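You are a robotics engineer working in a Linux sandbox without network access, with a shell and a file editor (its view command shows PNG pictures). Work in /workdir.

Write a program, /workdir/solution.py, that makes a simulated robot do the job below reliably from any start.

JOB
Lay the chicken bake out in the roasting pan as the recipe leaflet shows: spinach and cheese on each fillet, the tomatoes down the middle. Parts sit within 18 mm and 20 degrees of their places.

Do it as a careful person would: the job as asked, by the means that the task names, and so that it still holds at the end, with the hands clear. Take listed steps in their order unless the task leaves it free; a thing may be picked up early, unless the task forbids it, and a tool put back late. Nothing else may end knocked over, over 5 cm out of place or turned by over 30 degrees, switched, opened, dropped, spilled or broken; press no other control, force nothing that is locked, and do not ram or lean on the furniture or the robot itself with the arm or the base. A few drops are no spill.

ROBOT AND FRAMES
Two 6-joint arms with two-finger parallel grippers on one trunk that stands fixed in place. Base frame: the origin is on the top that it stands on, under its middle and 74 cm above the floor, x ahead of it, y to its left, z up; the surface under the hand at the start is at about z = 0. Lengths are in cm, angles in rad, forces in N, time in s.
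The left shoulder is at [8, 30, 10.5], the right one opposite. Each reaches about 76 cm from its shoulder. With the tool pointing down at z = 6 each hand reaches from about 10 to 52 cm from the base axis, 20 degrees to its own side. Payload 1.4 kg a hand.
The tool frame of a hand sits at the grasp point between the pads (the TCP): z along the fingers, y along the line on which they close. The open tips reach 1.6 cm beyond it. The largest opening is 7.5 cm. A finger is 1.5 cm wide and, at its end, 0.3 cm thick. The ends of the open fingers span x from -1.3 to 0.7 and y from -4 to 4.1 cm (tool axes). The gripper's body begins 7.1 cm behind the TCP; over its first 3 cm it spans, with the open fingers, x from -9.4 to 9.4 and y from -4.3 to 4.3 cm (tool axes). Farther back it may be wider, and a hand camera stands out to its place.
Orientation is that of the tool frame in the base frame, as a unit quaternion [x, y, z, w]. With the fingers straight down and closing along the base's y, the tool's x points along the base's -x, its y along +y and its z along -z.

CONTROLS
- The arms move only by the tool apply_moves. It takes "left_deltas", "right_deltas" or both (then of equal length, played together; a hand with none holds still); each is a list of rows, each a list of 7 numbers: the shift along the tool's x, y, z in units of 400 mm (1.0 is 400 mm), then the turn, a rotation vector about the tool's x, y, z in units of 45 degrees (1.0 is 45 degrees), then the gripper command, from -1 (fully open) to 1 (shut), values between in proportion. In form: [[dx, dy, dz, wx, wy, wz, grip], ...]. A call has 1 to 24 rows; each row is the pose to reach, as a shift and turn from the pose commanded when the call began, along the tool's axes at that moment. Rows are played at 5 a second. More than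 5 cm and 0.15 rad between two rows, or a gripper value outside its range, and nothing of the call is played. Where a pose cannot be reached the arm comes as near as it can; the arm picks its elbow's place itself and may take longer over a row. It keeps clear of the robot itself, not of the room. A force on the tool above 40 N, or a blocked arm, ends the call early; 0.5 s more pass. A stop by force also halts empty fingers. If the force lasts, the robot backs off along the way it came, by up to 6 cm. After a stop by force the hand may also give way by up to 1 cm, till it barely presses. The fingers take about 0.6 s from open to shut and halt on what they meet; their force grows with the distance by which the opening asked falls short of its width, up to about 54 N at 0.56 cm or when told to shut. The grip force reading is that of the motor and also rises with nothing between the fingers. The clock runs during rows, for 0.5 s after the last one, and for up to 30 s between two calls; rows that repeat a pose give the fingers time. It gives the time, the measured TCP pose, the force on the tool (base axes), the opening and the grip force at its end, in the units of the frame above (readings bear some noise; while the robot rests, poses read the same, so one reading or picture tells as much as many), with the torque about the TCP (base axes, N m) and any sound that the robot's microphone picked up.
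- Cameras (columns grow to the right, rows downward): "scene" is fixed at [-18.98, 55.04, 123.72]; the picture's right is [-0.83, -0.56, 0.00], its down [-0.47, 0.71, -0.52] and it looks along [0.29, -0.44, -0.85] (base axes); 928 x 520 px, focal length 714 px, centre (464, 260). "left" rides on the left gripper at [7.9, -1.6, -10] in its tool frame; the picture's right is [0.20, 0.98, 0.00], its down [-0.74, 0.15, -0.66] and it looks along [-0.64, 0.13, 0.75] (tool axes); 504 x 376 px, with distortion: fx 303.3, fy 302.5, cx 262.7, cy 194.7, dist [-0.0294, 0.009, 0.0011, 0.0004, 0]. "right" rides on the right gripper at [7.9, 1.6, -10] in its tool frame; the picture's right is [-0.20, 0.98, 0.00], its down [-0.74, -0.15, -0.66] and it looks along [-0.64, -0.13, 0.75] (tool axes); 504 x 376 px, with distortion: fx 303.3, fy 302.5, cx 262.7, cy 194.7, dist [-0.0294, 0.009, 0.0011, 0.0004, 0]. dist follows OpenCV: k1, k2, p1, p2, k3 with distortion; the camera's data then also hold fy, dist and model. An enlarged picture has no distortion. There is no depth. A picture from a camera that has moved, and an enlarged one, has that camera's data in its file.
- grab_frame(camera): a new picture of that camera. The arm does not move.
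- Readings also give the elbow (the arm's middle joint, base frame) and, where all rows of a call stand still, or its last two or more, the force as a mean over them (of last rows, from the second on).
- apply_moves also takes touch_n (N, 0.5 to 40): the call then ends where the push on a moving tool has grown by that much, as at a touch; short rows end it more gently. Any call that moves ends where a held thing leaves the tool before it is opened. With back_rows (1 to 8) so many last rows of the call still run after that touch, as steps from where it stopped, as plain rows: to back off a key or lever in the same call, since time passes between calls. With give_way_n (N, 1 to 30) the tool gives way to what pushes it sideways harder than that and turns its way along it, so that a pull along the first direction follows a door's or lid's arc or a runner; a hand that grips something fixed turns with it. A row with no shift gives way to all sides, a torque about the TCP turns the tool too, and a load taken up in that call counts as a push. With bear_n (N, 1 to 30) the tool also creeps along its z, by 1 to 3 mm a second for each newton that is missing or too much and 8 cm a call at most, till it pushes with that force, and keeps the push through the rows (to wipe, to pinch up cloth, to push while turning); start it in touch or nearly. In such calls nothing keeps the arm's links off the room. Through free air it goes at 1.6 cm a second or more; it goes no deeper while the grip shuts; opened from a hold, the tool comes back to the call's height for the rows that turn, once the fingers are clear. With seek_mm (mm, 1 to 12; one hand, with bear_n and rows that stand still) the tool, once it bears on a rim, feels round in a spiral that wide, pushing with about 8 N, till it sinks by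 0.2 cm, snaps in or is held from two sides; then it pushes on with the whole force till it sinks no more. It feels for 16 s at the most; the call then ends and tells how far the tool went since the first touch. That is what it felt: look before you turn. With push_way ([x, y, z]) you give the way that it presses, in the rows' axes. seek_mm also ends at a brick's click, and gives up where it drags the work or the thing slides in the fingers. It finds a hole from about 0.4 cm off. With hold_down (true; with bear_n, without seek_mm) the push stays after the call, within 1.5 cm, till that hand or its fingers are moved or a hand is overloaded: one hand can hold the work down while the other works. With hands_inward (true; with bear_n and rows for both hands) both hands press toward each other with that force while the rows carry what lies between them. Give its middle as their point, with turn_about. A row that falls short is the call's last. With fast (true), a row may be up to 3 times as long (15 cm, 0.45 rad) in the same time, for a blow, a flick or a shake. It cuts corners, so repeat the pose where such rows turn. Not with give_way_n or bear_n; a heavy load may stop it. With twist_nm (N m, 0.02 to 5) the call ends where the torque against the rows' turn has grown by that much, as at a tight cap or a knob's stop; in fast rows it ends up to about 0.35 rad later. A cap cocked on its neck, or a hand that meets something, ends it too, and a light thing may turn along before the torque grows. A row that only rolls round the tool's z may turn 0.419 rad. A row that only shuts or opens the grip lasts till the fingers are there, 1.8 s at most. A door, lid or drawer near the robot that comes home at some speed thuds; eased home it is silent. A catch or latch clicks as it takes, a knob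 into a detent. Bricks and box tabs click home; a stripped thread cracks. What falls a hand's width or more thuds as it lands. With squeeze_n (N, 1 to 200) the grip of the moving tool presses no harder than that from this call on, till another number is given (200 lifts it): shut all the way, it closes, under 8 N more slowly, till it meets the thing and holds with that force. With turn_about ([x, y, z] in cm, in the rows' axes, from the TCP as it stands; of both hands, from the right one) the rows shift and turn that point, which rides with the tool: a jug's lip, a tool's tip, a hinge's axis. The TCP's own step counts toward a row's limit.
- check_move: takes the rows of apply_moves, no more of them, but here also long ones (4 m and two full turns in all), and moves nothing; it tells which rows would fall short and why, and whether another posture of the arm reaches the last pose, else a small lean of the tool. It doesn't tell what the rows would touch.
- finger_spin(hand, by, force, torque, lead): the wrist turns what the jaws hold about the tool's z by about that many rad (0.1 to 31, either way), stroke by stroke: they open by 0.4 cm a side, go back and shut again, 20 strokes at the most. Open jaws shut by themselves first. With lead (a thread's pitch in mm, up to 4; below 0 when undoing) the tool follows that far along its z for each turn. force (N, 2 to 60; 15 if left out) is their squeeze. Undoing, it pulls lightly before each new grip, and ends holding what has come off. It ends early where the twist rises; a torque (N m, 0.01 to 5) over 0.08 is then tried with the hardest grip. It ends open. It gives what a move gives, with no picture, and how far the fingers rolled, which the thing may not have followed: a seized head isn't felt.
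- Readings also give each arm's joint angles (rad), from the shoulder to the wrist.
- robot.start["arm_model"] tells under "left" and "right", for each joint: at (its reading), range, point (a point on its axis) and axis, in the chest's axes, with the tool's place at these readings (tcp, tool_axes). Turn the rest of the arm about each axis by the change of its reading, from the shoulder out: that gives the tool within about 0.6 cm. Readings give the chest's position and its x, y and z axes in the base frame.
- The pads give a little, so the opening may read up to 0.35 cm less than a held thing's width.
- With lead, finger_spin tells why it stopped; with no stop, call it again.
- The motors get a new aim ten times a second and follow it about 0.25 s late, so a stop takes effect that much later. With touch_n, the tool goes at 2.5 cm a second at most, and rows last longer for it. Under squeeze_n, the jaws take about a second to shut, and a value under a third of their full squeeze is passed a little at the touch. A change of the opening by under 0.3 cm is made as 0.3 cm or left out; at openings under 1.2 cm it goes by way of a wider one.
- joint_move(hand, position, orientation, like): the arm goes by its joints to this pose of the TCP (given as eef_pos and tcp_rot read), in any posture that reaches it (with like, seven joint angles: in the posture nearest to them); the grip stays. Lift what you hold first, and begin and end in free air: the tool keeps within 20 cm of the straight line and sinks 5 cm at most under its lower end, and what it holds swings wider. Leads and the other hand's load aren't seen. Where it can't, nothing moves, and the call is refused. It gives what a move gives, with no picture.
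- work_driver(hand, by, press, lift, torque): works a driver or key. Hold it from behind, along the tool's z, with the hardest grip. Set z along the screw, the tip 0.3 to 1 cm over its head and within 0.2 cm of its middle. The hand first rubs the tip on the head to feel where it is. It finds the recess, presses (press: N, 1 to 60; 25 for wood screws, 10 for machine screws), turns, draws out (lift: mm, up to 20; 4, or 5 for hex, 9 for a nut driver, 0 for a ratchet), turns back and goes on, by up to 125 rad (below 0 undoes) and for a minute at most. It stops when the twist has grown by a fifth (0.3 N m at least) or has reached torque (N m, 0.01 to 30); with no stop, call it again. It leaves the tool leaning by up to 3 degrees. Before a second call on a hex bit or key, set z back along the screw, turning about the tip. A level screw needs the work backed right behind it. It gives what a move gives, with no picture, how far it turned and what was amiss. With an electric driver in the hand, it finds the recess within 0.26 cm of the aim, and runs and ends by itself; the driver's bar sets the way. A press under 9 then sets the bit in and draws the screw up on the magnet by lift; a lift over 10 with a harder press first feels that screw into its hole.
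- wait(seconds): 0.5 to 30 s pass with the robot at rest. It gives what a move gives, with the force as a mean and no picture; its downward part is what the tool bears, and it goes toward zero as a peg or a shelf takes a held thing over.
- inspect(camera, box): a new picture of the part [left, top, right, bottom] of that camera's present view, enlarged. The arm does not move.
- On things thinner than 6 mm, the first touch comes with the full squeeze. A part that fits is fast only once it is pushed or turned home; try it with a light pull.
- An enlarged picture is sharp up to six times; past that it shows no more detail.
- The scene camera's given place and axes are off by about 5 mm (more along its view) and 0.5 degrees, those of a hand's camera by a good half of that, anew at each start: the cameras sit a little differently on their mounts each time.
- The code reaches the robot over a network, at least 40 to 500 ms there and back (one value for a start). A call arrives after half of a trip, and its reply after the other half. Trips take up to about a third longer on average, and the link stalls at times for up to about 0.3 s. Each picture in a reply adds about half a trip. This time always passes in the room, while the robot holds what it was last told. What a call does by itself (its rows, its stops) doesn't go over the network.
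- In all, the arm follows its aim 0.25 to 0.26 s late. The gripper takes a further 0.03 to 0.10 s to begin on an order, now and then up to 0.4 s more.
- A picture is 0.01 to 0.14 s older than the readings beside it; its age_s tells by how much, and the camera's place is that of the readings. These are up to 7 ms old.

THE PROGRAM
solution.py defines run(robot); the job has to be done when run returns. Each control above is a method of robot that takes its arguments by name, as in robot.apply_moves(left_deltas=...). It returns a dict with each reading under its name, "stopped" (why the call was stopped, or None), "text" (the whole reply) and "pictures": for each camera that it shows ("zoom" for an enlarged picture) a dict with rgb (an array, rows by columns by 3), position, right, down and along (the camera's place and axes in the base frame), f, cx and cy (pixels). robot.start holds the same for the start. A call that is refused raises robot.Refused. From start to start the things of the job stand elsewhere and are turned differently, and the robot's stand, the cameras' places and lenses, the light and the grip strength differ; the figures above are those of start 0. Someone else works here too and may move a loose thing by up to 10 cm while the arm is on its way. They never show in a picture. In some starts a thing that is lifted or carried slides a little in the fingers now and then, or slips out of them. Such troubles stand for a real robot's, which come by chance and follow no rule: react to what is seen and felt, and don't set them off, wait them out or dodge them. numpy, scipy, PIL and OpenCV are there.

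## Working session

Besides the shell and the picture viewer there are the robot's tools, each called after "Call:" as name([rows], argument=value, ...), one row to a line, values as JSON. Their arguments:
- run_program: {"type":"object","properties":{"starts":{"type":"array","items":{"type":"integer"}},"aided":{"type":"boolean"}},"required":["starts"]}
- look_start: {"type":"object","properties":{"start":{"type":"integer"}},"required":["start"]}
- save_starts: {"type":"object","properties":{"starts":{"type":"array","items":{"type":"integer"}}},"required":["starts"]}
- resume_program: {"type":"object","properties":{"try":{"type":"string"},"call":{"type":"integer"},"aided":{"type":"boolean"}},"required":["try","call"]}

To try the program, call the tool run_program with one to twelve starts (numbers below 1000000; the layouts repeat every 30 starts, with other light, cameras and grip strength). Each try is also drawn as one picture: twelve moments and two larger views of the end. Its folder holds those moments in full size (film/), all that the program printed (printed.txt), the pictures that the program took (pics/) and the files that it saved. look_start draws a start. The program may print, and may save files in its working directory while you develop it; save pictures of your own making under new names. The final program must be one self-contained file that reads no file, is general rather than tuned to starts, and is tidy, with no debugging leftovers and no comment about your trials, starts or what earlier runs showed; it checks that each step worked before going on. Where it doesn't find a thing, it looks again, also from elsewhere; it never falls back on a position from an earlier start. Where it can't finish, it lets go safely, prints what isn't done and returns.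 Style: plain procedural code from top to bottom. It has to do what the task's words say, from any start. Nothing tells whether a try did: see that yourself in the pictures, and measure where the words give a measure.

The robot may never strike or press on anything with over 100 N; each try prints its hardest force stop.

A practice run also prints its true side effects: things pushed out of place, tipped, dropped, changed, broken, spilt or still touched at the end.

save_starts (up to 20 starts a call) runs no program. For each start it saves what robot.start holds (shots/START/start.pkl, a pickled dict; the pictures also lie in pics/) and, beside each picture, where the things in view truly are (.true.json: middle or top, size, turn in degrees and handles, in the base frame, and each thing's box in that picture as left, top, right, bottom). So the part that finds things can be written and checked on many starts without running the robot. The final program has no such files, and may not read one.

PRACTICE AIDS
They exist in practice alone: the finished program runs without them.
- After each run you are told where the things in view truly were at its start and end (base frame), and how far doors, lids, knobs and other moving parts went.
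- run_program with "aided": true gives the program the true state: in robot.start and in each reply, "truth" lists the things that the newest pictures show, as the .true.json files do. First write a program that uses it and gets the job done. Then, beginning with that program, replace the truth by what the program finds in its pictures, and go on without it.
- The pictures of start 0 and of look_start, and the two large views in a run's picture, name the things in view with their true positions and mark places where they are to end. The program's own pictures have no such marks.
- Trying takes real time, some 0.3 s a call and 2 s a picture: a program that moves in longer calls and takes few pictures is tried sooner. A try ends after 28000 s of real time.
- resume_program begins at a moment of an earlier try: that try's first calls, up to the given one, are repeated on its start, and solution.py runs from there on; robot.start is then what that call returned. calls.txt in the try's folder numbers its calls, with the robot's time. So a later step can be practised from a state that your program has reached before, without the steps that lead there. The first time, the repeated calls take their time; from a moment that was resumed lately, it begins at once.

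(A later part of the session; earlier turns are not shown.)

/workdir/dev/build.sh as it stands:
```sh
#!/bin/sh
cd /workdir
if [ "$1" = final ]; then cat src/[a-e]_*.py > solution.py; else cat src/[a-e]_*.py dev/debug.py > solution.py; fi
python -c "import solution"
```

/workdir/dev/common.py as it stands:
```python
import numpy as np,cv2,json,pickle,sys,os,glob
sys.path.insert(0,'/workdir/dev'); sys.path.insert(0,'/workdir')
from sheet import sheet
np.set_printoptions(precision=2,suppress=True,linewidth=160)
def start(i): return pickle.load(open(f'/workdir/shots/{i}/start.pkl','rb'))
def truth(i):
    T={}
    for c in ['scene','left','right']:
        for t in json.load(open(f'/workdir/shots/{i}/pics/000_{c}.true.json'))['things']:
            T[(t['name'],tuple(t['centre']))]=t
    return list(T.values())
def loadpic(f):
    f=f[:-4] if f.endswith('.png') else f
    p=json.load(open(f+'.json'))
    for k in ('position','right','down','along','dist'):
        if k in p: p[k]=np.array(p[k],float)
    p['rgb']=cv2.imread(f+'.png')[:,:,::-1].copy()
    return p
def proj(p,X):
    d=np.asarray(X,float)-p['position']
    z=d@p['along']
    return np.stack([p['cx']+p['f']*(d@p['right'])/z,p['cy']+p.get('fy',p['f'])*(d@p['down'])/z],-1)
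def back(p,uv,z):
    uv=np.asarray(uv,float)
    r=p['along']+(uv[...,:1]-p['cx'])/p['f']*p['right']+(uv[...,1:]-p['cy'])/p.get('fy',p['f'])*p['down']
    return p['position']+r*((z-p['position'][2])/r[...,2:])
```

```bash
cd /workdir && cat src/d_plan.py
```

```text
# ---------------------------------------------------------------- planning grasps and ways

# A grip is a tilt and a cant of the fingers, and a height of their tips over the piece's underside.
# A piece stays level only if it is set down with the grip with which it was taken. The steeply
# tilted and the canted grips are for pieces that lie close to an arm's foot.
GRIPS = [(np.radians(tilt), np.radians(cant), rise) for tilt, cant, rise in
         [*product(range(-30, 31, 5), [0], [0.3, 0.9]), *product([-35, -40], [0], [0.3]),
          *product([-20, -30, -40], [-9, 9], [0.2])]]
HEADINGS = np.radians(np.arange(-180, 180, 8))
WIDTH = {name: 2 * OUTLINE[name][:, 1].max() for name in PIECES}
SPARE = 1.0  # least opening beyond a piece's width
JOINT_MARGIN = 0.04
LEVELS = np.r_[np.arange(0, 9, 0.2), np.arange(9, 22)]  # heights of the maps of free room
REGRASP_COST = 3.0


def gripper_points(gap):
    """Points on the hull of the gripper, its camera and the wrist, in the tool frame."""
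    points = []
    for side in (-1, 1):
        sections = finger_sections(gap, side)
        for lower, upper in zip(sections, sections[1:]):
            corners = np.linspace(lower, upper, 4, endpoint=False)
            points += [corners.reshape(-1, 3), (corners[:, :2] + corners[:, 2:]).reshape(-1, 3) / 2]
        points.append(sections[-1])
        points.append([[x, side * 4.4, -7] for x in (-9.4, -6, -2, 1.5)])
        points.append([[x, side * 3.0, z] for x, z in ((7, -8.7), (10.2, -10), (9.5, -12.5))])
    points.append([[-9.4, 0, -7], [7, 0, -8.7], [10.2, 0, -10]])
    points += [np.c_[circle(3.8, 6) - (4.4, 0), np.full(6, z)] for z in (-13, -20, -27)]
    return np.vstack(points)


def free_room(world, without=()):
    """For each level over the table, a map of the distance to anything that reaches that level."""
    height = relief(world, without)[0]
    room = np.empty((len(LEVELS), *height.shape), np.float16)
    for k, z in enumerate(LEVELS):
        distance = cv2.distanceTransform((height <= z).astype(np.uint8), cv2.DIST_L2, 3)
        room[k] = np.minimum((distance - 0.5) * CELL, 5)
    return room


def clearance(room, hull, place, rot, drop):
    """Least sideways distance from a hull to anything, at each tool pose, were it lower by the drop."""
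    points = hull @ np.swapaxes(rot, -1, -2) + place[..., None, :]
    level = np.searchsorted(LEVELS[1:], points[..., 2] - drop + 0.1)
    return room[(level, *cells(points))].min(-1).astype(float)


def grasp_clearance(room, gap, place, rot):
    hull = gripper_points(gap)
    return clearance(room, hull, place, rot, 0.1 + 0.6 * ramp(hull[:, 2], TIP, -2))


def reach_room(world, hand, q):
    """Room to the joints' limits, both as they read and as they truly stand."""
    truly = q + arm_errors(world, hand)[OFFSETS]
    return np.min([joint_room(q), joint_room(truly) + 0.02, INWARD_SWING - SIDE[hand] * q[..., 0]], 0)


def self_room(world, hand, q, gap):
    """The hand's distance from the robot, both as the joints read and as they truly stand."""
    truly = inverse(hand, *true_tool(world, hand, q))
    return np.fmin(body_room(hand, q, gap), body_room(hand, truly, gap))


def widest_gap(world, hand, room, name, grasp):
    """An opening that leaves the fingers about as much room outside as toward the piece."""
    q = joints_for(world, hand, *grasp)
    for spare in (2.4, 2.0, 1.6, 1.3):
        gap = WIDTH[name] + spare
        if grasp_clearance(room, gap, *grasp) > spare / 2 - 0.3 and self_room(world, hand, q, gap) > 1.2:
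            return gap
    return WIDTH[name] + SPARE


def grasp_pose(world, name, pose, grip, heading):
    """The tool's pose that holds a piece at this pose between the ends of the pads."""
    tilt, cant, rise = grip
    rot = attitude(heading, tilt, cant)
    rise += 0.2 * name.endswith('tomato') + (WIDTH[name] + SPARE) / 2 * abs(np.sin(cant))
    pinch = pose[:3] + [0, 0, rise + 0.7 * abs(np.sin(tilt)) + 0.6 * np.cos(tilt)]
    return pinch - rot @ (world['slid'] + [0, 0, TIP - 0.6]), rot


def way_up(hand, place, rot):
    """The shift for each cm of lift from a grasp: straight up, but back along the fingers by the arm's foot."""
    out, back = (place - BASE[hand])[..., :2], rot[..., 2] / rot[..., 2:, 2]
    slanted = (np.linalg.norm(out, axis=-1) < 16) & ((out * back[..., :2]).sum(-1) > 0)
    return np.where(slanted[..., None], back, [0.0, 0.0, 1.0])


def hold_costs(world, hand, room, name, place, rot):
    """How awkward each of these grasps is for an arm; infinite where it has no room or cannot reach."""
    q, gap = joints_for(world, hand, place, rot), WIDTH[name] + SPARE
    slack = reach_room(world, hand, q)
    clear, body = np.zeros((2, *slack.shape))
    ok = slack > JOINT_MARGIN
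    clear[ok] = grasp_clearance(room, gap, place[ok], rot[ok])
    ok &= clear > 0.1
    lifted = joints_for(world, hand, place[ok] + 5 * way_up(hand, place[ok], rot[ok]), rot[ok])
    body[ok] = np.fmin(self_room(world, hand, q[ok], gap), self_room(world, hand, lifted, gap))
    cost = (0.4 * ramp(slack, 0.15, 0) + 3 * ramp(q[..., 2], 1.1, 0.6) ** 2 + 0.5 * q[..., 4] ** 2
            + 0.1 * abs(q[..., 5]) + 0.05 * abs(q[..., 5] - world['aim'][hand][5])
            + 3 * ramp(clear, 1.1, 0.1) ** 2 + 20 * ramp(body, 2.2, -0.8) ** 2)
    for arm, at, axes in world['baulked']:
        apart = np.linalg.norm(place - at, axis=-1) + 10 * np.linalg.norm(rot - axes, axis=(-2, -1))
        cost += 5 * ramp(apart, 6, 0) * (arm == hand)
    return np.where(ok & (body > -0.8), cost, np.inf)


def hold_options(world, room, name, pose):
    """Cost and heading of each way (hand, grip, a fillet's end) to hold a piece at a pose."""
    headings = pose[3] + np.array([0, np.pi]) if name == 'fillet' else HEADINGS
    place, rot = map(np.array, zip(*[grasp_pose(world, name, pose, grip, headings) for grip in GRIPS]))
    effort = np.array([[0.5 * (tilt / 0.35) ** 2 + 20 * abs(cant) + 0.75 * (rise > 0.5)]
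                       for tilt, cant, rise in GRIPS])
    costs = effort + np.array([hold_costs(world, hand, room, name, place, rot) for hand in HANDS])
    if name == 'fillet':
        return costs, np.broadcast_to(headings, costs.shape)
    return costs.min(2, keepdims=True), headings[costs.argmin(2)][..., None]


def planned_grasp(world, room, leg, pose):
    """The leg's grip on its piece at a pose, with the best heading there; None if there is no room."""
    name, way = leg['piece']['name'], leg['way']
    costs, headings = hold_options(world, room, name, pose)
    return grasp_pose(world, name, pose, GRIPS[way[1]], headings[way]) if np.isfinite(costs[way]) else None


def footprint(name, pose, scale):
    """The map's cells under a piece at a pose."""
    return cells(to_table(pose, np.vstack([OUTLINE[name] * scale * part for part in (1, 0.7, 0.35)])))


def occupants(world, name, pose):
    """The things that are in the way of a piece at this pose."""
    height, owner = relief(world)
    under = footprint(name, pose, 0.9)
    return [thing for thing in world['things'] if thing['at'] in owner[under][height[under] > pose[2] + 0.6]]


def resting_places(world, name):
    """Free poses at which a piece may be put by for a while, each with a cost; its own tray is best."""
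    height = relief(world)[0]
    free = cv2.distanceTransform((height < FLOOR + 0.2).astype(np.uint8), cv2.DIST_L2, 3) * CELL
    if name == 'fillet':
        tolls, step, yaws = {'fillet tray': 0, 'pan': 0}, 3.0, np.arange(8) * np.pi / 4
    else:
        tolls, step, yaws = {'topping tray': 0, 'pan': 2, 'fillet tray': 8}, 2.0, [0]
    places = []
    for vessel in things_named(world, *tolls):
        base, half = pose_of(world, vessel), OUTLINE[vessel['name']].max(0) - 3
        for x, y, yaw in product(np.arange(-half[0], half[0], step), np.arange(-half[1], half[1], step), yaws):
            pose = np.r_[to_table(base, np.array([x, y])), FLOOR, base[3] + yaw]
            if free[footprint(name, pose, 1)].min() > 0.9:
                places.append((pose, tolls[vessel['name']]))
    return places


def make_leg(piece, pose, ways, place=None):
    """One pick and set-down of a piece; it ends at a place of the recipe if that is given."""
    way = np.unravel_index(ways.argmin(), ways.shape)
    return {'piece': piece, 'to': pose, 'way': way, 'hand': HANDS[way[0]], 'place': place}


def plan_move(world, pieces, goal, place):
    """The first leg of the cheapest way to bring one of the pieces to the goal, or None.

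    Where no one grip serves both ends, the piece is put by, once or twice, and taken again.
    """
    name, plans, takes = place[0], [], []
    for piece in pieces:
        room = free_room(world, [piece])
        take = hold_options(world, room, name, pose_of(world, piece))[0]
        leave = hold_options(world, room, name, goal)[0]
        takes.append(take)
        plans.append(((take + leave).min(), make_leg(piece, goal, take + leave, place)))
    rests = resting_places(world, name) if min(cost for cost, _ in plans) > REGRASP_COST + 2 else []
    if rests:
        room = free_room(world)
        rest = np.array([hold_options(world, room, name, pose)[0] for pose, _ in rests])
        toll, flat = REGRASP_COST + np.array([toll for _, toll in rests]), rest.reshape(len(rest), -1)
        onward = toll + (flat + leave.ravel()).min(1)
        onward = np.minimum(onward, toll + (flat + (flat + onward[:, None]).min(0)).min(1))
        for piece, take in zip(pieces, takes):
            total = (flat + take.ravel()).min(1) + onward
            k = total.argmin()
            plans.append((total[k], make_leg(piece, rests[k][0], take + rest[k])))
    cost, leg = min(plans, key=lambda plan: plan[0])
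    return leg if np.isfinite(cost) else None


def plan_putting_by(world, name, take, room):
    """The best resting pose for a piece, given the cost of each way to hold it, and the ways there."""
    best = np.inf, None, None
    for pose, toll in resting_places(world, name):
        in_pan = any(covers(world, pan, pose) for pan in things_named(world, 'pan'))
        ways = take + hold_options(world, room, name, pose)[0] + toll + 10 * in_pan
        if ways.min() < best[0]:
            best = ways.min(), pose, ways
    return best[1:]


def posture(world, hand, place, rot, pivot=None):
    """Joint readings for a tool pose, leaning the fingers outward about the pivot if need be."""
    pivot = place if pivot is None else pivot
    out = pivot[:2] - BASE[hand][:2]
    axis = np.r_[out[1], -out[0], 0] / np.linalg.norm(out)
    lean = Rotation.from_rotvec(np.radians(np.arange(40))[:, None] * axis).as_matrix()
    q = joints_for(world, hand, pivot + lean @ (place - pivot), lean @ rot)
    q[1:, 5] = np.clip(q[1:, 5], JOINT_LOW[5] + 0.1, JOINT_HIGH[5] - 0.1)
    best = q[np.minimum(reach_room(world, hand, q), JOINT_MARGIN / 2).argmax()]
    return np.clip(best, JOINT_LOW, JOINT_HIGH)


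def joint_path(postures):
    """Closely spaced postures along straight lines in joint space."""
    return np.vstack([np.linspace(start, end, 60) for start, end in zip(postures, postures[1:])])


def drawn_in(hand, q):
    """A high posture near the arm's base, from which it can swing round freely."""
    return np.array([SIDE[hand] * min(SIDE[hand] * q[0], 1.1), 0.0, 1.6, 1.4, 0.0, q[5]])


def route(world, hand, goal, margin):
    """Postures that lead from the arm's present one to the goal, clear of everything by the margin."""
    start, room, gap = world['aim'][hand], free_room(world), world['gap'][hand]
    hull = gripper_points(gap)
    if world['held'][hand]:
        hull = np.vstack([hull, held_points(world, hand)])

    def shortfall(via):
        path = joint_path([start, *via, goal])
        place, rot = true_tool(world, hand, path)
        clear = np.array([clearance(room, hull, place, rot, 1.5), self_room(world, hand, path, gap)])
        needed = margin
        for end in (0, -1):
            gone = np.linalg.norm(place - place[end], axis=1)
            needed = np.minimum(needed, clear[:, [end]] - 0.2 + 0.1 * gone)
        return (np.maximum(needed - clear, 0) ** 2).sum()

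    def backed(q):
        place, rot = true_tool(world, hand, q)
        return posture(world, hand, place + 6 * way_up(hand, place, rot), rot)

    middle = (start + goal) / 2
    first, halfway, last = (drawn_in(hand, q) for q in (start, middle, goal))
    vias = [[], [0.65 * middle + 0.35 * halfway], [halfway], [first, last]]
    vias += [[backed(start), *via, backed(goal)] for via in vias]
    best = np.inf, []
    for via in vias:
        best = min(best, (shortfall(via), via), key=lambda option: option[0])
        if best[0] == 0:
            break
    return [*best[1], goal]
```

```bash
cd /workdir && cat src/e_job.py; cat dev/debug.py
```

```text
# ---------------------------------------------------------------- moving and looking

SQUEEZE = 4.0  # N; soft food keeps a dent from about 7

# Sweeps of the right arm, mirrored for the left: first joint in degrees, then the other five.
SWEEPS = [((-10, 15, 40, 65), (0.25, 1.5, 1.36, 0.0, 0.0)),
          ((70, 46, 22, -2, -26, -50), (-0.35, 1.55, 1.4, 0.25, -1.8)),
          ((-60, -35, -10, 15, 40, 65), (-0.35, 1.75, 1.4, -0.2, 1.35))]


def send(robot, world, hand, postures, insist=False):
    """One call with a row for each posture. False if the arm did not get to the last one.

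    Rows that would fall short are played only if the caller insists. Such rows, like a stop, change
    the commanded pose that later rows count from, so the arm is then adrift.
    """
    origin, axes = forward(hand, world['aim'][hand])
    place, rot = forward(hand, np.array(postures))
    grip = 1.0 if world['held'][hand] else 1 - 2 * world['gap'][hand] / WIDE_OPEN
    rows = np.c_[(place - origin) @ axes / 40, Rotation.from_matrix(axes.T @ rot).as_rotvec() / (np.pi / 4),
                 np.full(len(place), grip)]
    deltas = {hand + '_deltas': rows.tolist()}
    try:
        short = 'fall short' in robot.check_move(**deltas)['text']
        if short and not insist:
            return False
        world['reply'] = robot.apply_moves(**deltas, squeeze_n=SQUEEZE)
    except robot.Refused:
        return False
    q = read_joints(hand, world['reply'])
    at, axes = forward(hand, q)
    astray = np.linalg.norm(at - place[-1]) > 1.6 or np.linalg.norm(axes - rot[-1]) > 0.1
    if world['reply']['stopped'] or short or astray:
        world['aim'][hand], world['adrift'][hand] = q, True
        return False
    world['aim'][hand] = postures[-1]
    return True


def play(robot, world, hand, postures, step=4.0, insist=False):
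    """Move the arm through the postures, easing in and out. False if it did not get there."""
    path = joint_path([world['aim'][hand], *postures])
    place, rot = forward(hand, path)
    shift = np.linalg.norm(np.diff(place, axis=0), axis=1)
    angle = Rotation.from_matrix(np.swapaxes(rot[:-1], 1, 2) @ rot[1:]).magnitude()
    rows = np.r_[0, np.cumsum(np.maximum(shift / step, angle / 0.13))]
    calls = int(rows[-1] / 14) + 1
    time = np.linspace(0, 1, int(1.5 * rows[-1] / calls) + 4)[1:]
    for k in range(calls):
        marks = (k + time ** 2 * (3 - 2 * time)) * rows[-1] / calls
        postures = np.stack([np.interp(marks, rows, joint) for joint in path.T], 1)
        if not send(robot, world, hand, postures, insist):
            return False
    return True


def set_gap(robot, world, hand, gap):
    world['gap'][hand] = min(gap, WIDE_OPEN)
    send(robot, world, hand, [world['aim'][hand]] * 4, insist=True)


def let_go(robot, world, hand, gap):
    world['held'][hand], world['slid'] = None, np.zeros(3)
    set_gap(robot, world, hand, gap)


def open_wide(robot, world, hand):
    if not world['held'][hand] and world['gap'][hand] < WIDE_OPEN:
        set_gap(robot, world, hand, WIDE_OPEN)


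def settle(robot, world, hand):
    """Wait until the soft joints have stopped swinging."""
    for _ in range(6):
        before = read_joints(hand, world['reply'])
        world['reply'] = robot.wait(seconds=0.5)
        if abs(read_joints(hand, world['reply']) - before).max() < 0.0035:
            return


def regain_aim(robot, world, hand):
    """After a stop, command the present posture outright, so that rows again start from a known pose."""
    q = np.clip(world['aim'][hand], JOINT_LOW + JOINT_MARGIN, JOINT_HIGH - JOINT_MARGIN)
    place, rot = forward(hand, q)
    try:
        world['reply'] = robot.joint_move(hand=hand, position=place.tolist(),
                                          orientation=Rotation.from_matrix(rot).as_quat().tolist(),
                                          like=list(world['reply'][hand + '_joint angles']))
    except robot.Refused:
        return
    world['aim'][hand], world['adrift'][hand] = q, False


def move_freely(robot, world, hand, goal):
    """Bring the arm through free air to a posture, by a wider way where one is barred."""
    for margin in (1.5, 3.0, 4.5):
        if world['adrift'][hand]:
            rise(robot, world, hand)
            regain_aim(robot, world, hand)
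        if play(robot, world, hand, route(world, hand, goal, margin)):
            return True
        if world['reply']['stopped']:
            break
    return False


def travel(robot, world, hand, goal):
    """Park the other arm, then bring this one to a posture. False if either did not get there."""
    other = HANDS[1 - HANDS.index(hand)]
    parked = abs(world['aim'][other] - PARKED[other]).max() < 0.1
    return (parked or move_freely(robot, world, other, PARKED[other])) and move_freely(robot, world, hand, goal)


def take_view(robot, world, hand):
    settle(robot, world, hand)
    if world['held'][hand] and not is_holding(world, hand):
        let_go(robot, world, hand, world['gap'][hand] + SPARE)
    return make_view(world, hand, robot.grab_frame(camera=hand)['pictures'][hand])


def survey(robot, world):
    """Sweep both cameras over the table, each time from other angles, and find everything on it."""
    first, views = world['surveys'] == 0, []
    offset = (0, -10, 6, -5)[world['surveys'] % 4]
    for hand in HANDS:
        travel(robot, world, hand, drawn_in(hand, world['aim'][hand]))
        open_wide(robot, world, hand)
        for angles, rest in SWEEPS:
            for angle in angles:
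                q = np.r_[np.radians(angle + offset), rest] * [SIDE[hand], 1, 1, 1, SIDE[hand], SIDE[hand]]
                travel(robot, world, hand, q)
                views.append(take_view(robot, world, hand))
        travel(robot, world, hand, PARKED[hand])
        if first:
            calibrate_mount(world, hand, [view for view in views if view['hand'] == hand])
    observe_table(world, views)
    world.update(stale=False, surveys=world['surveys'] + 1, idle=world['idle'] + 1,
                 counted=min(count_pieces(world, *PIECES), len(PLACES)), sway=dict.fromkeys(HANDS, np.zeros(6)))


def look(robot, world, hand):
    """Take a picture where the hand is. A survey is due if a vessel has moved or a piece is lost."""
    view, held = take_view(robot, world, hand), world['held'][hand]
    if held and held['name'] == 'fillet':
        observe_held_fillet(world, view)
    in_place = observe_near(world, view)
    if count_pieces(world, *PIECES) < world['counted'] or not in_place:
        world['stale'] = world['idle'] < 3


def carry_level(world):
    """The height at which the fingertips pass over everything in the pan and on the trays."""
    return max([HEIGHT['pan'], *(pose_of(world, t)[2] + HEIGHT[t['name']] for t in world['things'])]) + 2.5


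def look_at(robot, world, hand, grasp, farther=0.0):
    """Look at a grasp from back along its fingers. False if the arm did not get there."""
    place, rot = grasp
    tips = place + TIP * rot[:, 2]
    back = max(6.0, (carry_level(world) - tips[2]) / -rot[2, 2]) + farther
    options = np.array([posture(world, hand, place - (back + extra) * rot[:, 2], rot, tips)
                        for extra in np.arange(0, 10, 0.5)])
    at, axes = true_tool(world, hand, options)
    spare = np.minimum((at + TIP * axes[..., 2])[:, 2] + 0.2 - carry_level(world),
                       self_room(world, hand, options, WIDE_OPEN) - 1.5)
    arrived = travel(robot, world, hand, options[np.minimum(spare, 0).argmax()])
    if arrived:
        open_wide(robot, world, hand)
    look(robot, world, hand)
    return arrived


def over(world, hand, grasp, height):
    """The posture at a height over a grasp, on the way up from it."""
    place, rot = grasp
    return posture(world, hand, place + height * way_up(hand, place, rot), rot)


def way_down(world, hand, grasp, lowest):
    """Postures from the carrying level down to a little over a grasp."""
    top = max(carry_level(world) + TIP - grasp[0][2], 2.5)
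    return [over(world, hand, grasp, height) for height in np.linspace(top, lowest, 5)]


def hover(robot, world, hand, grasp, height):
    """Come down to a height over a grasp, and look from there. False if the arm did not get there."""
    line = way_down(world, hand, grasp, height)
    arrived = travel(robot, world, hand, line[0]) and play(robot, world, hand, line[1:], 1.5)
    look(robot, world, hand)
    return arrived


def lower(robot, world, hand, grasp):
    """Go on down to the grasp, making up for what the soft joints fall short by. True if it got there."""
    path = [over(world, hand, grasp, height) for height in (tool_now(world, hand)[0][2] - grasp[0][2], 0)]
    target = forward(hand, path[-1])[0]
    for step in range(4):
        q = read_joints(hand, world['reply'])
        miss = forward(hand, q)[0] - target
        aims = np.clip(np.array(path) + world['aim'][hand] - q, JOINT_LOW, JOINT_HIGH)
        beyond = forward(hand, aims[-1])[0] - target
        close = np.linalg.norm(miss[:2]) < 0.22 and -0.15 < miss[2] < 0.2
        pressing = step > 0 and (beyond[2] < -0.6 or np.linalg.norm(beyond[:2]) > 1.2)
        if close or pressing or step == 3:
            break
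        if not play(robot, world, hand, aims, 0.6):
            return False
        settle(robot, world, hand)
        path = path[-1:]
    return np.linalg.norm(miss[:2]) < 0.6 and miss[2] < 0.7


def followed(grasp, before, after):
    """The grasp moved along with a small change in its piece's pose; None if the change is large."""
    shift, yaw = after[:3] - before[:3], wrap(after[3] - before[3])
    small = np.linalg.norm(shift * [1, 1, 0.5]) < 1 and abs(yaw) < 0.15
    return (grasp[0] + shift, turn(2, yaw) @ grasp[1]) if small else None


def tool_now(world, hand):
    return true_tool(world, hand, read_joints(hand, world['reply']) + world['sway'][hand])


def rise(robot, world, hand):
    """Lift the tool to the carrying level."""
    here = true_tool(world, hand, world['aim'][hand] + world['sway'][hand])
    play(robot, world, hand, way_down(world, hand, here, 0.7)[::-1], 1.5, insist=True)


# ---------------------------------------------------------------- the places in the pan

def nominal_pose(world, spot):
    pan = pose_of(world, things_named(world, 'pan')[0])
    return np.r_[to_table(pan, np.array(spot, float)), FLOOR, pan[3]]


def goal_pose(world, name, spot):
    """Where to set a piece down for a place of the recipe; None while what it lies on is missing."""
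    if not things_named(world, 'pan'):
        return None
    pose = nominal_pose(world, spot)
    if name in UNDER:
        base = piece_at(world, UNDER[name], spot)
        if base is None:
            return None
        under = pose_of(world, base)
        pose[:3] = *(0.6 * under[:2] + 0.4 * pose[:2]), under[2] + HEIGHT[base['name']]
    return pose


def piece_at(world, name, spot):
    """The piece that sits well at a place of the recipe, or None. A new one has to sit more exactly."""
    goal = goal_pose(world, name, spot)
    strict = (name, spot) not in world['passed'] and world['attempts'][name, spot] < 3
    distance, angle = (0.8, np.radians(10)) if strict else (1.45, np.radians(16))
    for piece in things_named(world, name) if goal is not None else []:
        pose = pose_of(world, piece)
        if (np.linalg.norm(pose[:2] - nominal_pose(world, spot)[:2]) < distance and abs(pose[2] - goal[2]) < 0.9
                and (name != 'fillet' or abs(wrap(pose[3] - goal[3])) < angle)):
            return piece
    return None


def open_places(world):
    """The places still empty in the first step of the recipe that has any."""
    world['passed'] = {place for place in PLACES if piece_at(world, *place)}
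    steps = [[place for place in step if place not in world['passed']] for step in RECIPE]
    return next((step for step in steps if step), [])


def next_leg(world, places):
    """A leg toward one of the open places, or else one that clears the way; None if there is neither."""
    placed = [piece_at(world, *place) for place in PLACES]
    loose = [piece for piece in things_named(world, *PIECES) if piece not in placed]
    goals = [(place, goal_pose(world, *place)) for place in places]
    goals = [(place, goal, occupants(world, place[0], goal)) for place, goal in goals if goal is not None]
    in_the_way = []
    for place, goal, there in sorted(goals, key=lambda g: -len(g[2])):
        pieces = [piece for piece in loose if piece['name'] == place[0]]
        ready = [piece for piece in pieces if not load_on(world, piece) and there in ([], [piece])]
        leg = plan_move(world, ready, goal, place) if ready else None
        if leg:
            return leg
        in_the_way += there
        for pose in [goal] + [pose_of(world, piece) for piece in pieces] if pieces else []:
            in_the_way += [other for other in loose
                           if other['name'] != place[0] and covers(world, other, pose, -6)]
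    for piece in in_the_way:
        while piece['name'] in PIECES and load_on(world, piece):
            piece = load_on(world, piece)[0]
        if piece in loose:
            room = free_room(world, [piece])
            take = hold_options(world, room, piece['name'], pose_of(world, piece))[0]
            pose, ways = plan_putting_by(world, piece['name'], take, room)
            if pose is not None:
                return make_leg(piece, pose, ways)
    return None


# ---------------------------------------------------------------- picking and placing

def is_holding(world, hand):
    held = world['held'][hand]
    return bool(held) and abs(world['reply'][hand + '_finger_gap'] - WIDTH[held['name']] + 0.15) < 0.8


def back_off(robot, world, hand, grasp):
    """Give up a grasp that did not work, so that another one is chosen next time."""
    world['baulked'].append((hand, *grasp))
    rise(robot, world, hand)


def close_on(robot, world, hand, piece):
    """Shut the fingers gently on a piece. False, with the fingers open again, if they did not get it."""
    name, gap = piece['name'], world['gap'][hand]
    world['held'][hand] = {'name': name, 'pose': pose_of(world, piece), 'grasp': tool_now(world, hand)}
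    world['gap'][hand] = WIDTH[name]
    send(robot, world, hand, [world['aim'][hand]] * 8, insist=True)
    if not is_holding(world, hand):
        let_go(robot, world, hand, gap)
    return bool(world['held'][hand])


def pick(robot, world, leg):
    """Look at the leg's piece, take it and lift it. True if the hand then holds it."""
    hand, piece = leg['hand'], leg['piece']
    name, pose = piece['name'], pose_of(world, piece)
    grasp = planned_grasp(world, free_room(world, [piece]), leg, pose)
    for farther in (0, 4):
        if not look_at(robot, world, hand, grasp, farther):
            back_off(robot, world, hand, grasp)
            return False
        if world['stale'] or piece not in world['things']:
            return False
        if piece['seen']:
            break
    turned, pose = abs(wrap(pose_of(world, piece)[3] - pose[3])) > 1, pose_of(world, piece)
    room = free_room(world, [piece])
    grasp = planned_grasp(world, room, leg, pose)
    if grasp is None or turned or load_on(world, piece):
        return False
    set_gap(robot, world, hand, widest_gap(world, hand, room, name, grasp))
    arrived = hover(robot, world, hand, grasp, HEIGHT[name] + 0.7)
    exact = piece in world['things'] and followed(grasp, pose, pose_of(world, piece))
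    if arrived and not exact:
        rise(robot, world, hand)
        return False
    world['idle'] = 0
    if not (arrived and lower(robot, world, hand, exact) and close_on(robot, world, hand, piece)):
        back_off(robot, world, hand, grasp)
        return False
    world['things'].remove(piece)
    leg['from'] = pose_of(world, piece), exact
    rise(robot, world, hand)
    return True


def landing(world, leg):
    """Pose and grasp at which to set the held piece down: the leg's end, or else where there is room."""
    name, room = leg['piece']['name'], free_room(world)
    pose = goal_pose(world, *leg['place']) if leg['place'] else leg['to']
    if pose is None or occupants(world, name, pose) or not planned_grasp(world, room, leg, pose):
        take = np.full((len(HANDS), len(GRIPS), 1 + (name == 'fillet')), np.inf)
        take[leg['way']] = 0
        pose = plan_putting_by(world, name, take, room)[0]
        leg.update(place=None, to=pose)
    return leg['from'] if pose is None else (pose, planned_grasp(world, room, leg, pose))


def bring_down(robot, world, leg, last_try):
    """One try at bringing the held piece down at its landing. Its pose and grasp there, or None."""
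    hand = leg['hand']
    if world['stale']:
        survey(robot, world)
    before, grasp = landing(world, leg)
    if is_holding(world, hand):
        look_at(robot, world, hand, grasp)
    pose, grasp = landing(world, leg)
    changed = world['stale'] or np.linalg.norm(pose[:2] - before[:2]) > 3
    if not is_holding(world, hand) or (changed and not last_try):
        return None
    slid = world['slid']
    arrived = hover(robot, world, hand, grasp, 1.4)
    after = landing(world, leg)[0]
    exact = not world['stale'] and followed(grasp, pose, after - [*grasp[1] @ (world['slid'] - slid), 0])
    if exact:
        pose, grasp = after, exact
    if not is_holding(world, hand) or (arrived and not exact and not last_try):
        rise(robot, world, hand)
        return None
    if (arrived and lower(robot, world, hand, (grasp[0] + [0, 0, 0.15], grasp[1]))) or last_try:
        return pose, grasp
    back_off(robot, world, hand, grasp)
    return None


def put_down(robot, world, leg):
    """Carry the held piece to the leg's end, or failing that put it by, and look at it there."""
    hand, piece = leg['hand'], leg['piece']
    world['attempts'][leg['place']] += 1
    for tries_left in reversed(range(8)):
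        if tries_left == 3:
            leg.update(place=None, to=None)
        landed = bring_down(robot, world, leg, tries_left == 0)
        if not is_holding(world, hand):
            look(robot, world, hand)
            return
        if landed:
            break
    pose, grasp = landed
    let_go(robot, world, hand, widest_gap(world, hand, free_room(world), piece['name'], grasp))
    world['idle'] = 0
    world['things'].append(piece)
    reset_thing(world, piece, pose)
    rise(robot, world, hand)
    for farther in (0, 4):
        look_at(robot, world, hand, grasp, farther)
        if piece['seen'] or piece not in world['things']:
            break


# ---------------------------------------------------------------- the job

def lay_out(robot, world):
    """Fill the recipe's places step by step, until a survey of the table finds them all right."""
    for _ in range(70):
        if world['stale']:
            survey(robot, world)
        places = open_places(world)
        leg = next_leg(world, places)
        if leg:
            if pick(robot, world, leg):
                put_down(robot, world, leg)
        elif world['idle'] >= (4 if places else 1):
            return
        else:
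            world['stale'] = True


def run(robot):
    world = new_world(robot.start)
    lay_out(robot, world)
    for hand in HANDS:
        travel(robot, world, hand, PARKED[hand])
    undone = [f'{name} at {spot}' for name, spot in PLACES if not piece_at(world, name, spot)]
    print('Not done: ' + ', '.join(undone) if undone else 'The chicken bake is laid out.')


# ======== development tracing (not part of the final program)
import pickle as _pk, time as _tm
np.set_printoptions(precision=2, suppress=True, linewidth=200)
_NM={'raw chicken fillet':'fillet','spinach portion':'spinach','mozzarella round':'mozzarella','cheddar round':'cheddar','red cherry tomato':'red tomato','yellow cherry tomato':'yellow tomato','foil-lined roasting pan':'pan','steel tray':'topping tray','white tray':'fillet tray'}
_LOG = []; _OUT = []; _EV = Counter(); _S = {}
def _p(*a): _OUT.append(' '.join(map(str, a)))
class _Spy:
    def __init__(s, r): s.r = r; s.start = r.start; s.Refused = r.Refused; s.n = 0; s.truth = None; s.truths = []
    def __getattr__(s, k):
        def call(**kw):
            s.n += 1
            try: out = getattr(s.r, k)(**kw)
            except s.Refused as e:
                _p('  !! refused', s.n + 0, k, e); _EV['refused'] += 1; s.n -= 1; raise
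            keep = dict(out)
            if 'pictures' in out: keep['pictures'] = {c: dict(p, rgb=cv2.imencode('.png', p['rgb'])[1]) for c, p in out['pictures'].items()}
            if k == 'grab_frame' and out.get('truth'): s.truth = out['truth']; s.truths.append(out['truth'])
            _LOG.append((k, kw, keep))
            odd = [out['text']] * ('fall short' in out['text']) if k == 'check_move' else [l for l in out.get('text', '').split('\n') if l and not l.startswith(('left', 'right', 'chest', 'time_s', 'taken', 'stops so far'))]
            if out.get('stopped') or odd: _p('  !! call', s.n, k, out.get('stopped') or odd); _EV['stop' if out.get('stopped') else 'note'] += 1
            return out
        return call
def _wrap(name, before=None, after=None):
    f = globals()[name]
    def g(*a, **k):
        if before: before(*a, **k)
        r = f(*a, **k)
        if after: after(r, *a, **k)
        return r
    globals()[name] = g
def _tp(t): return np.r_[t['centre'][:2], t['foot_top_z'][0], np.radians(t['yaw'])]
def _err(rb, w, t):
    p = pose_of(w, t); c = [_tp(x) for x in rb.truth or [] if _NM.get(x['name']) == t['name']]
    if not c: return '-'
    b = min(c, key=lambda x: np.linalg.norm(x[:3] - p[:3])); d = p - b
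    return '%s%s' % (d[:3].round(1), ' %.0f' % np.degrees(wrap(d[3])) if t['name'] == 'fillet' else '')
def _things(w): return '; '.join('%s %.1f %.1f %.1f%s (%d/%d)' % (t['name'][:5], *pose_of(w, t)[:3], ' %.0f' % np.degrees(wrap(pose_of(w, t)[3])) if t['name'] in VESSELS + ['fillet'] else '', t['seen'], t['missed']) for t in w['things'])
def _sv(r, rb, w):
    _S['w'] = w; _EV['survey'] += 1
    _p('SURVEY call', rb.n, 'n', w['counted'], _things(w), 'leaflet', w['leaflet'], *[np.degrees(arm_errors(w, h)[:6]).round(1) for h in HANDS])
_wrap('survey', before=lambda rb, w: rb.truths.clear(), after=_sv)
def _leg(rb, w, leg):
    _EV['leg'] += 1; _EV['relay'] += not leg['place']
    _p('LEG call', rb.n, 't', w['reply']['time_s'], leg['piece']['name'], pose_of(w, leg['piece']), '->', leg['to'], leg['hand'], 'tilt %.0f cant %.0f rise %.1f' % (*np.degrees(GRIPS[leg['way'][1]][:2]), GRIPS[leg['way'][1]][2]), leg['place'] or 'RELAY')
def _picked(r, rb, w, leg):
    _EV['nopick'] += not r
    _p('  pick', r, 'gap', w['reply'][leg['hand'] + '_finger_gap'], 'seen', leg['piece']['seen'], 'err', _err(rb, w, leg['piece']))
_wrap('pick', before=_leg, after=_picked)
_wrap('put_down', after=lambda r, rb, w, leg: _p('  put', (pose_of(w, leg['piece']) - (0 if leg['to'] is None else leg['to'])), 'seen', leg['piece']['seen'], 'known', leg['piece'] in w['things'], 'err', _err(rb, w, leg['piece'])))
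def _ds(r, rb, w, h, g):
    f = w['reply'][h + '_wrist_force']; _EV['nodesc'] += not r; _S['fz'] = max(_S.get('fz', 0), f[2])
    _p('  lower', r, 'calls', rb.n - w['n0'], 'miss', tool_now(w, h)[0] - g[0], 'aim dz %.2f' % (forward(h, w['aim'][h])[0] - forward(h, read_joints(h, w['reply']))[0])[2], 'force', f, 'gap %.1f' % w['gap'][h], 'q', w['aim'][h], 'self %.1f' % self_room(w, h, w['aim'][h], w['gap'][h]))
_wrap('lower', before=lambda rb, w, *a: w.update(n0=rb.n), after=_ds)
def _diff(r, rb, w, h):
    gone = [t for t in w['pre'] if t not in w['things']]; new = [t for t in w['things'] if t not in w['pre']]
    if gone or new or w['stale']:
        _EV['gone'] += len(gone); _EV['new'] += len(new)
        _p('  LOOK call', rb.n, 'gone', [(t['name'], pose_of(w, t), _err(rb, w, t)) for t in gone], 'new', [(t['name'], pose_of(w, t), _err(rb, w, t)) for t in new], 'stale', w['stale'], [t['name'] for t in things_named(w, *VESSELS) if t['missed']])
_wrap('look', before=lambda rb, w, h: w.update(pre=list(w['things'])), after=_diff)
def _bo(rb, w, h, g):
    _EV['baulk'] += 1; _p('  BAULK call', rb.n, h, g[0], 'self', self_room(w, h, joints_for(w, h, *g), w['gap'][h]).round(1))
_wrap('back_off', before=_bo)
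def _ra(rb, w, h): _EV['adrift'] += 1; _p('  ADRIFT call', rb.n, h)
_wrap('regain_aim', before=_ra)
def _sl(r, w, v):
    if w['slid'] is not w['sl0']: _EV['slid'] += 1; _p('  SLID', w['slid'])
_wrap('observe_held_fillet', before=lambda w, v: w.update(sl0=w['slid']), after=_sl)
def _verdict(rb):
    T = {}
    for tr in rb.truths:
        for t in tr:
            if t['name'] in _NM: T[_NM[t['name']], tuple(np.round(t['centre'], 1))] = _tp(t)
    pans = [p for (n, _), p in T.items() if n == 'pan']
    if not pans: return 'no truth'
    pan = pans[-1]; out = []; worst = ang = 0
    for name, spot in PLACES:
        g = np.r_[to_table(pan, np.array(spot, float)), {'spinach': 2.6, 'mozzarella': 4.2, 'cheddar': 4.2}.get(name, .4)]
        c = [p for (n, _), p in T.items() if n == name]
        if not c: out.append(name + ' unseen'); continue
        b = min(c, key=lambda p: np.linalg.norm(p[:3] - g)); d = np.linalg.norm(b[:3] - g); a = abs(np.degrees(wrap(b[3] - pan[3]))) * (name == 'fillet')
        if d > 1.8 and len({tuple(np.round(p[:2] / 3)) for p in c}) < NEEDED[name]: out.append(name + ' unlisted')
        elif d > 1.8 or a > 20: out.append('%s %s off %.1f %.0f' % (name, spot, d, a))
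        else: worst = max(worst, d); ang = max(ang, a)
    return '%s worst %.1f cm %.0f deg' % (out or 'OK', worst, ang)
_run = run
def run(robot):
    spy = _Spy(robot); t = _tm.process_time()
    try: _run(spy)
    finally:
        _p('VERDICT', _verdict(spy), dict(+_EV), 'fz %.0f' % _S.get('fz', 0), 'cpu', round(_tm.process_time() - t)); print(_OUT[-1])
        open('trace.txt', 'w').write('\n'.join(_OUT) + '\n')
        _pk.dump((robot.start, _LOG), open('log.pkl', 'wb'))
```

```bash
cd /workdir && cp -r src src_v6 && sh dev/build.sh && timeout 550 python dev/fake.py 19 4 2>&1 | tail -30
```

```text
19 undone [] fff*ff*fryyrssssmmcc[r t-30 c0] moves 367 t 907 short 0 self 1.2 bias -0.1 pitch -3 bad [] cpu 27
4 undone [] ffffryyrssssm*mmc[l t-10 c0]c moves 356 t 901 short 0 self 1.4 bias -0.3 pitch 1 bad [] cpu 29
```

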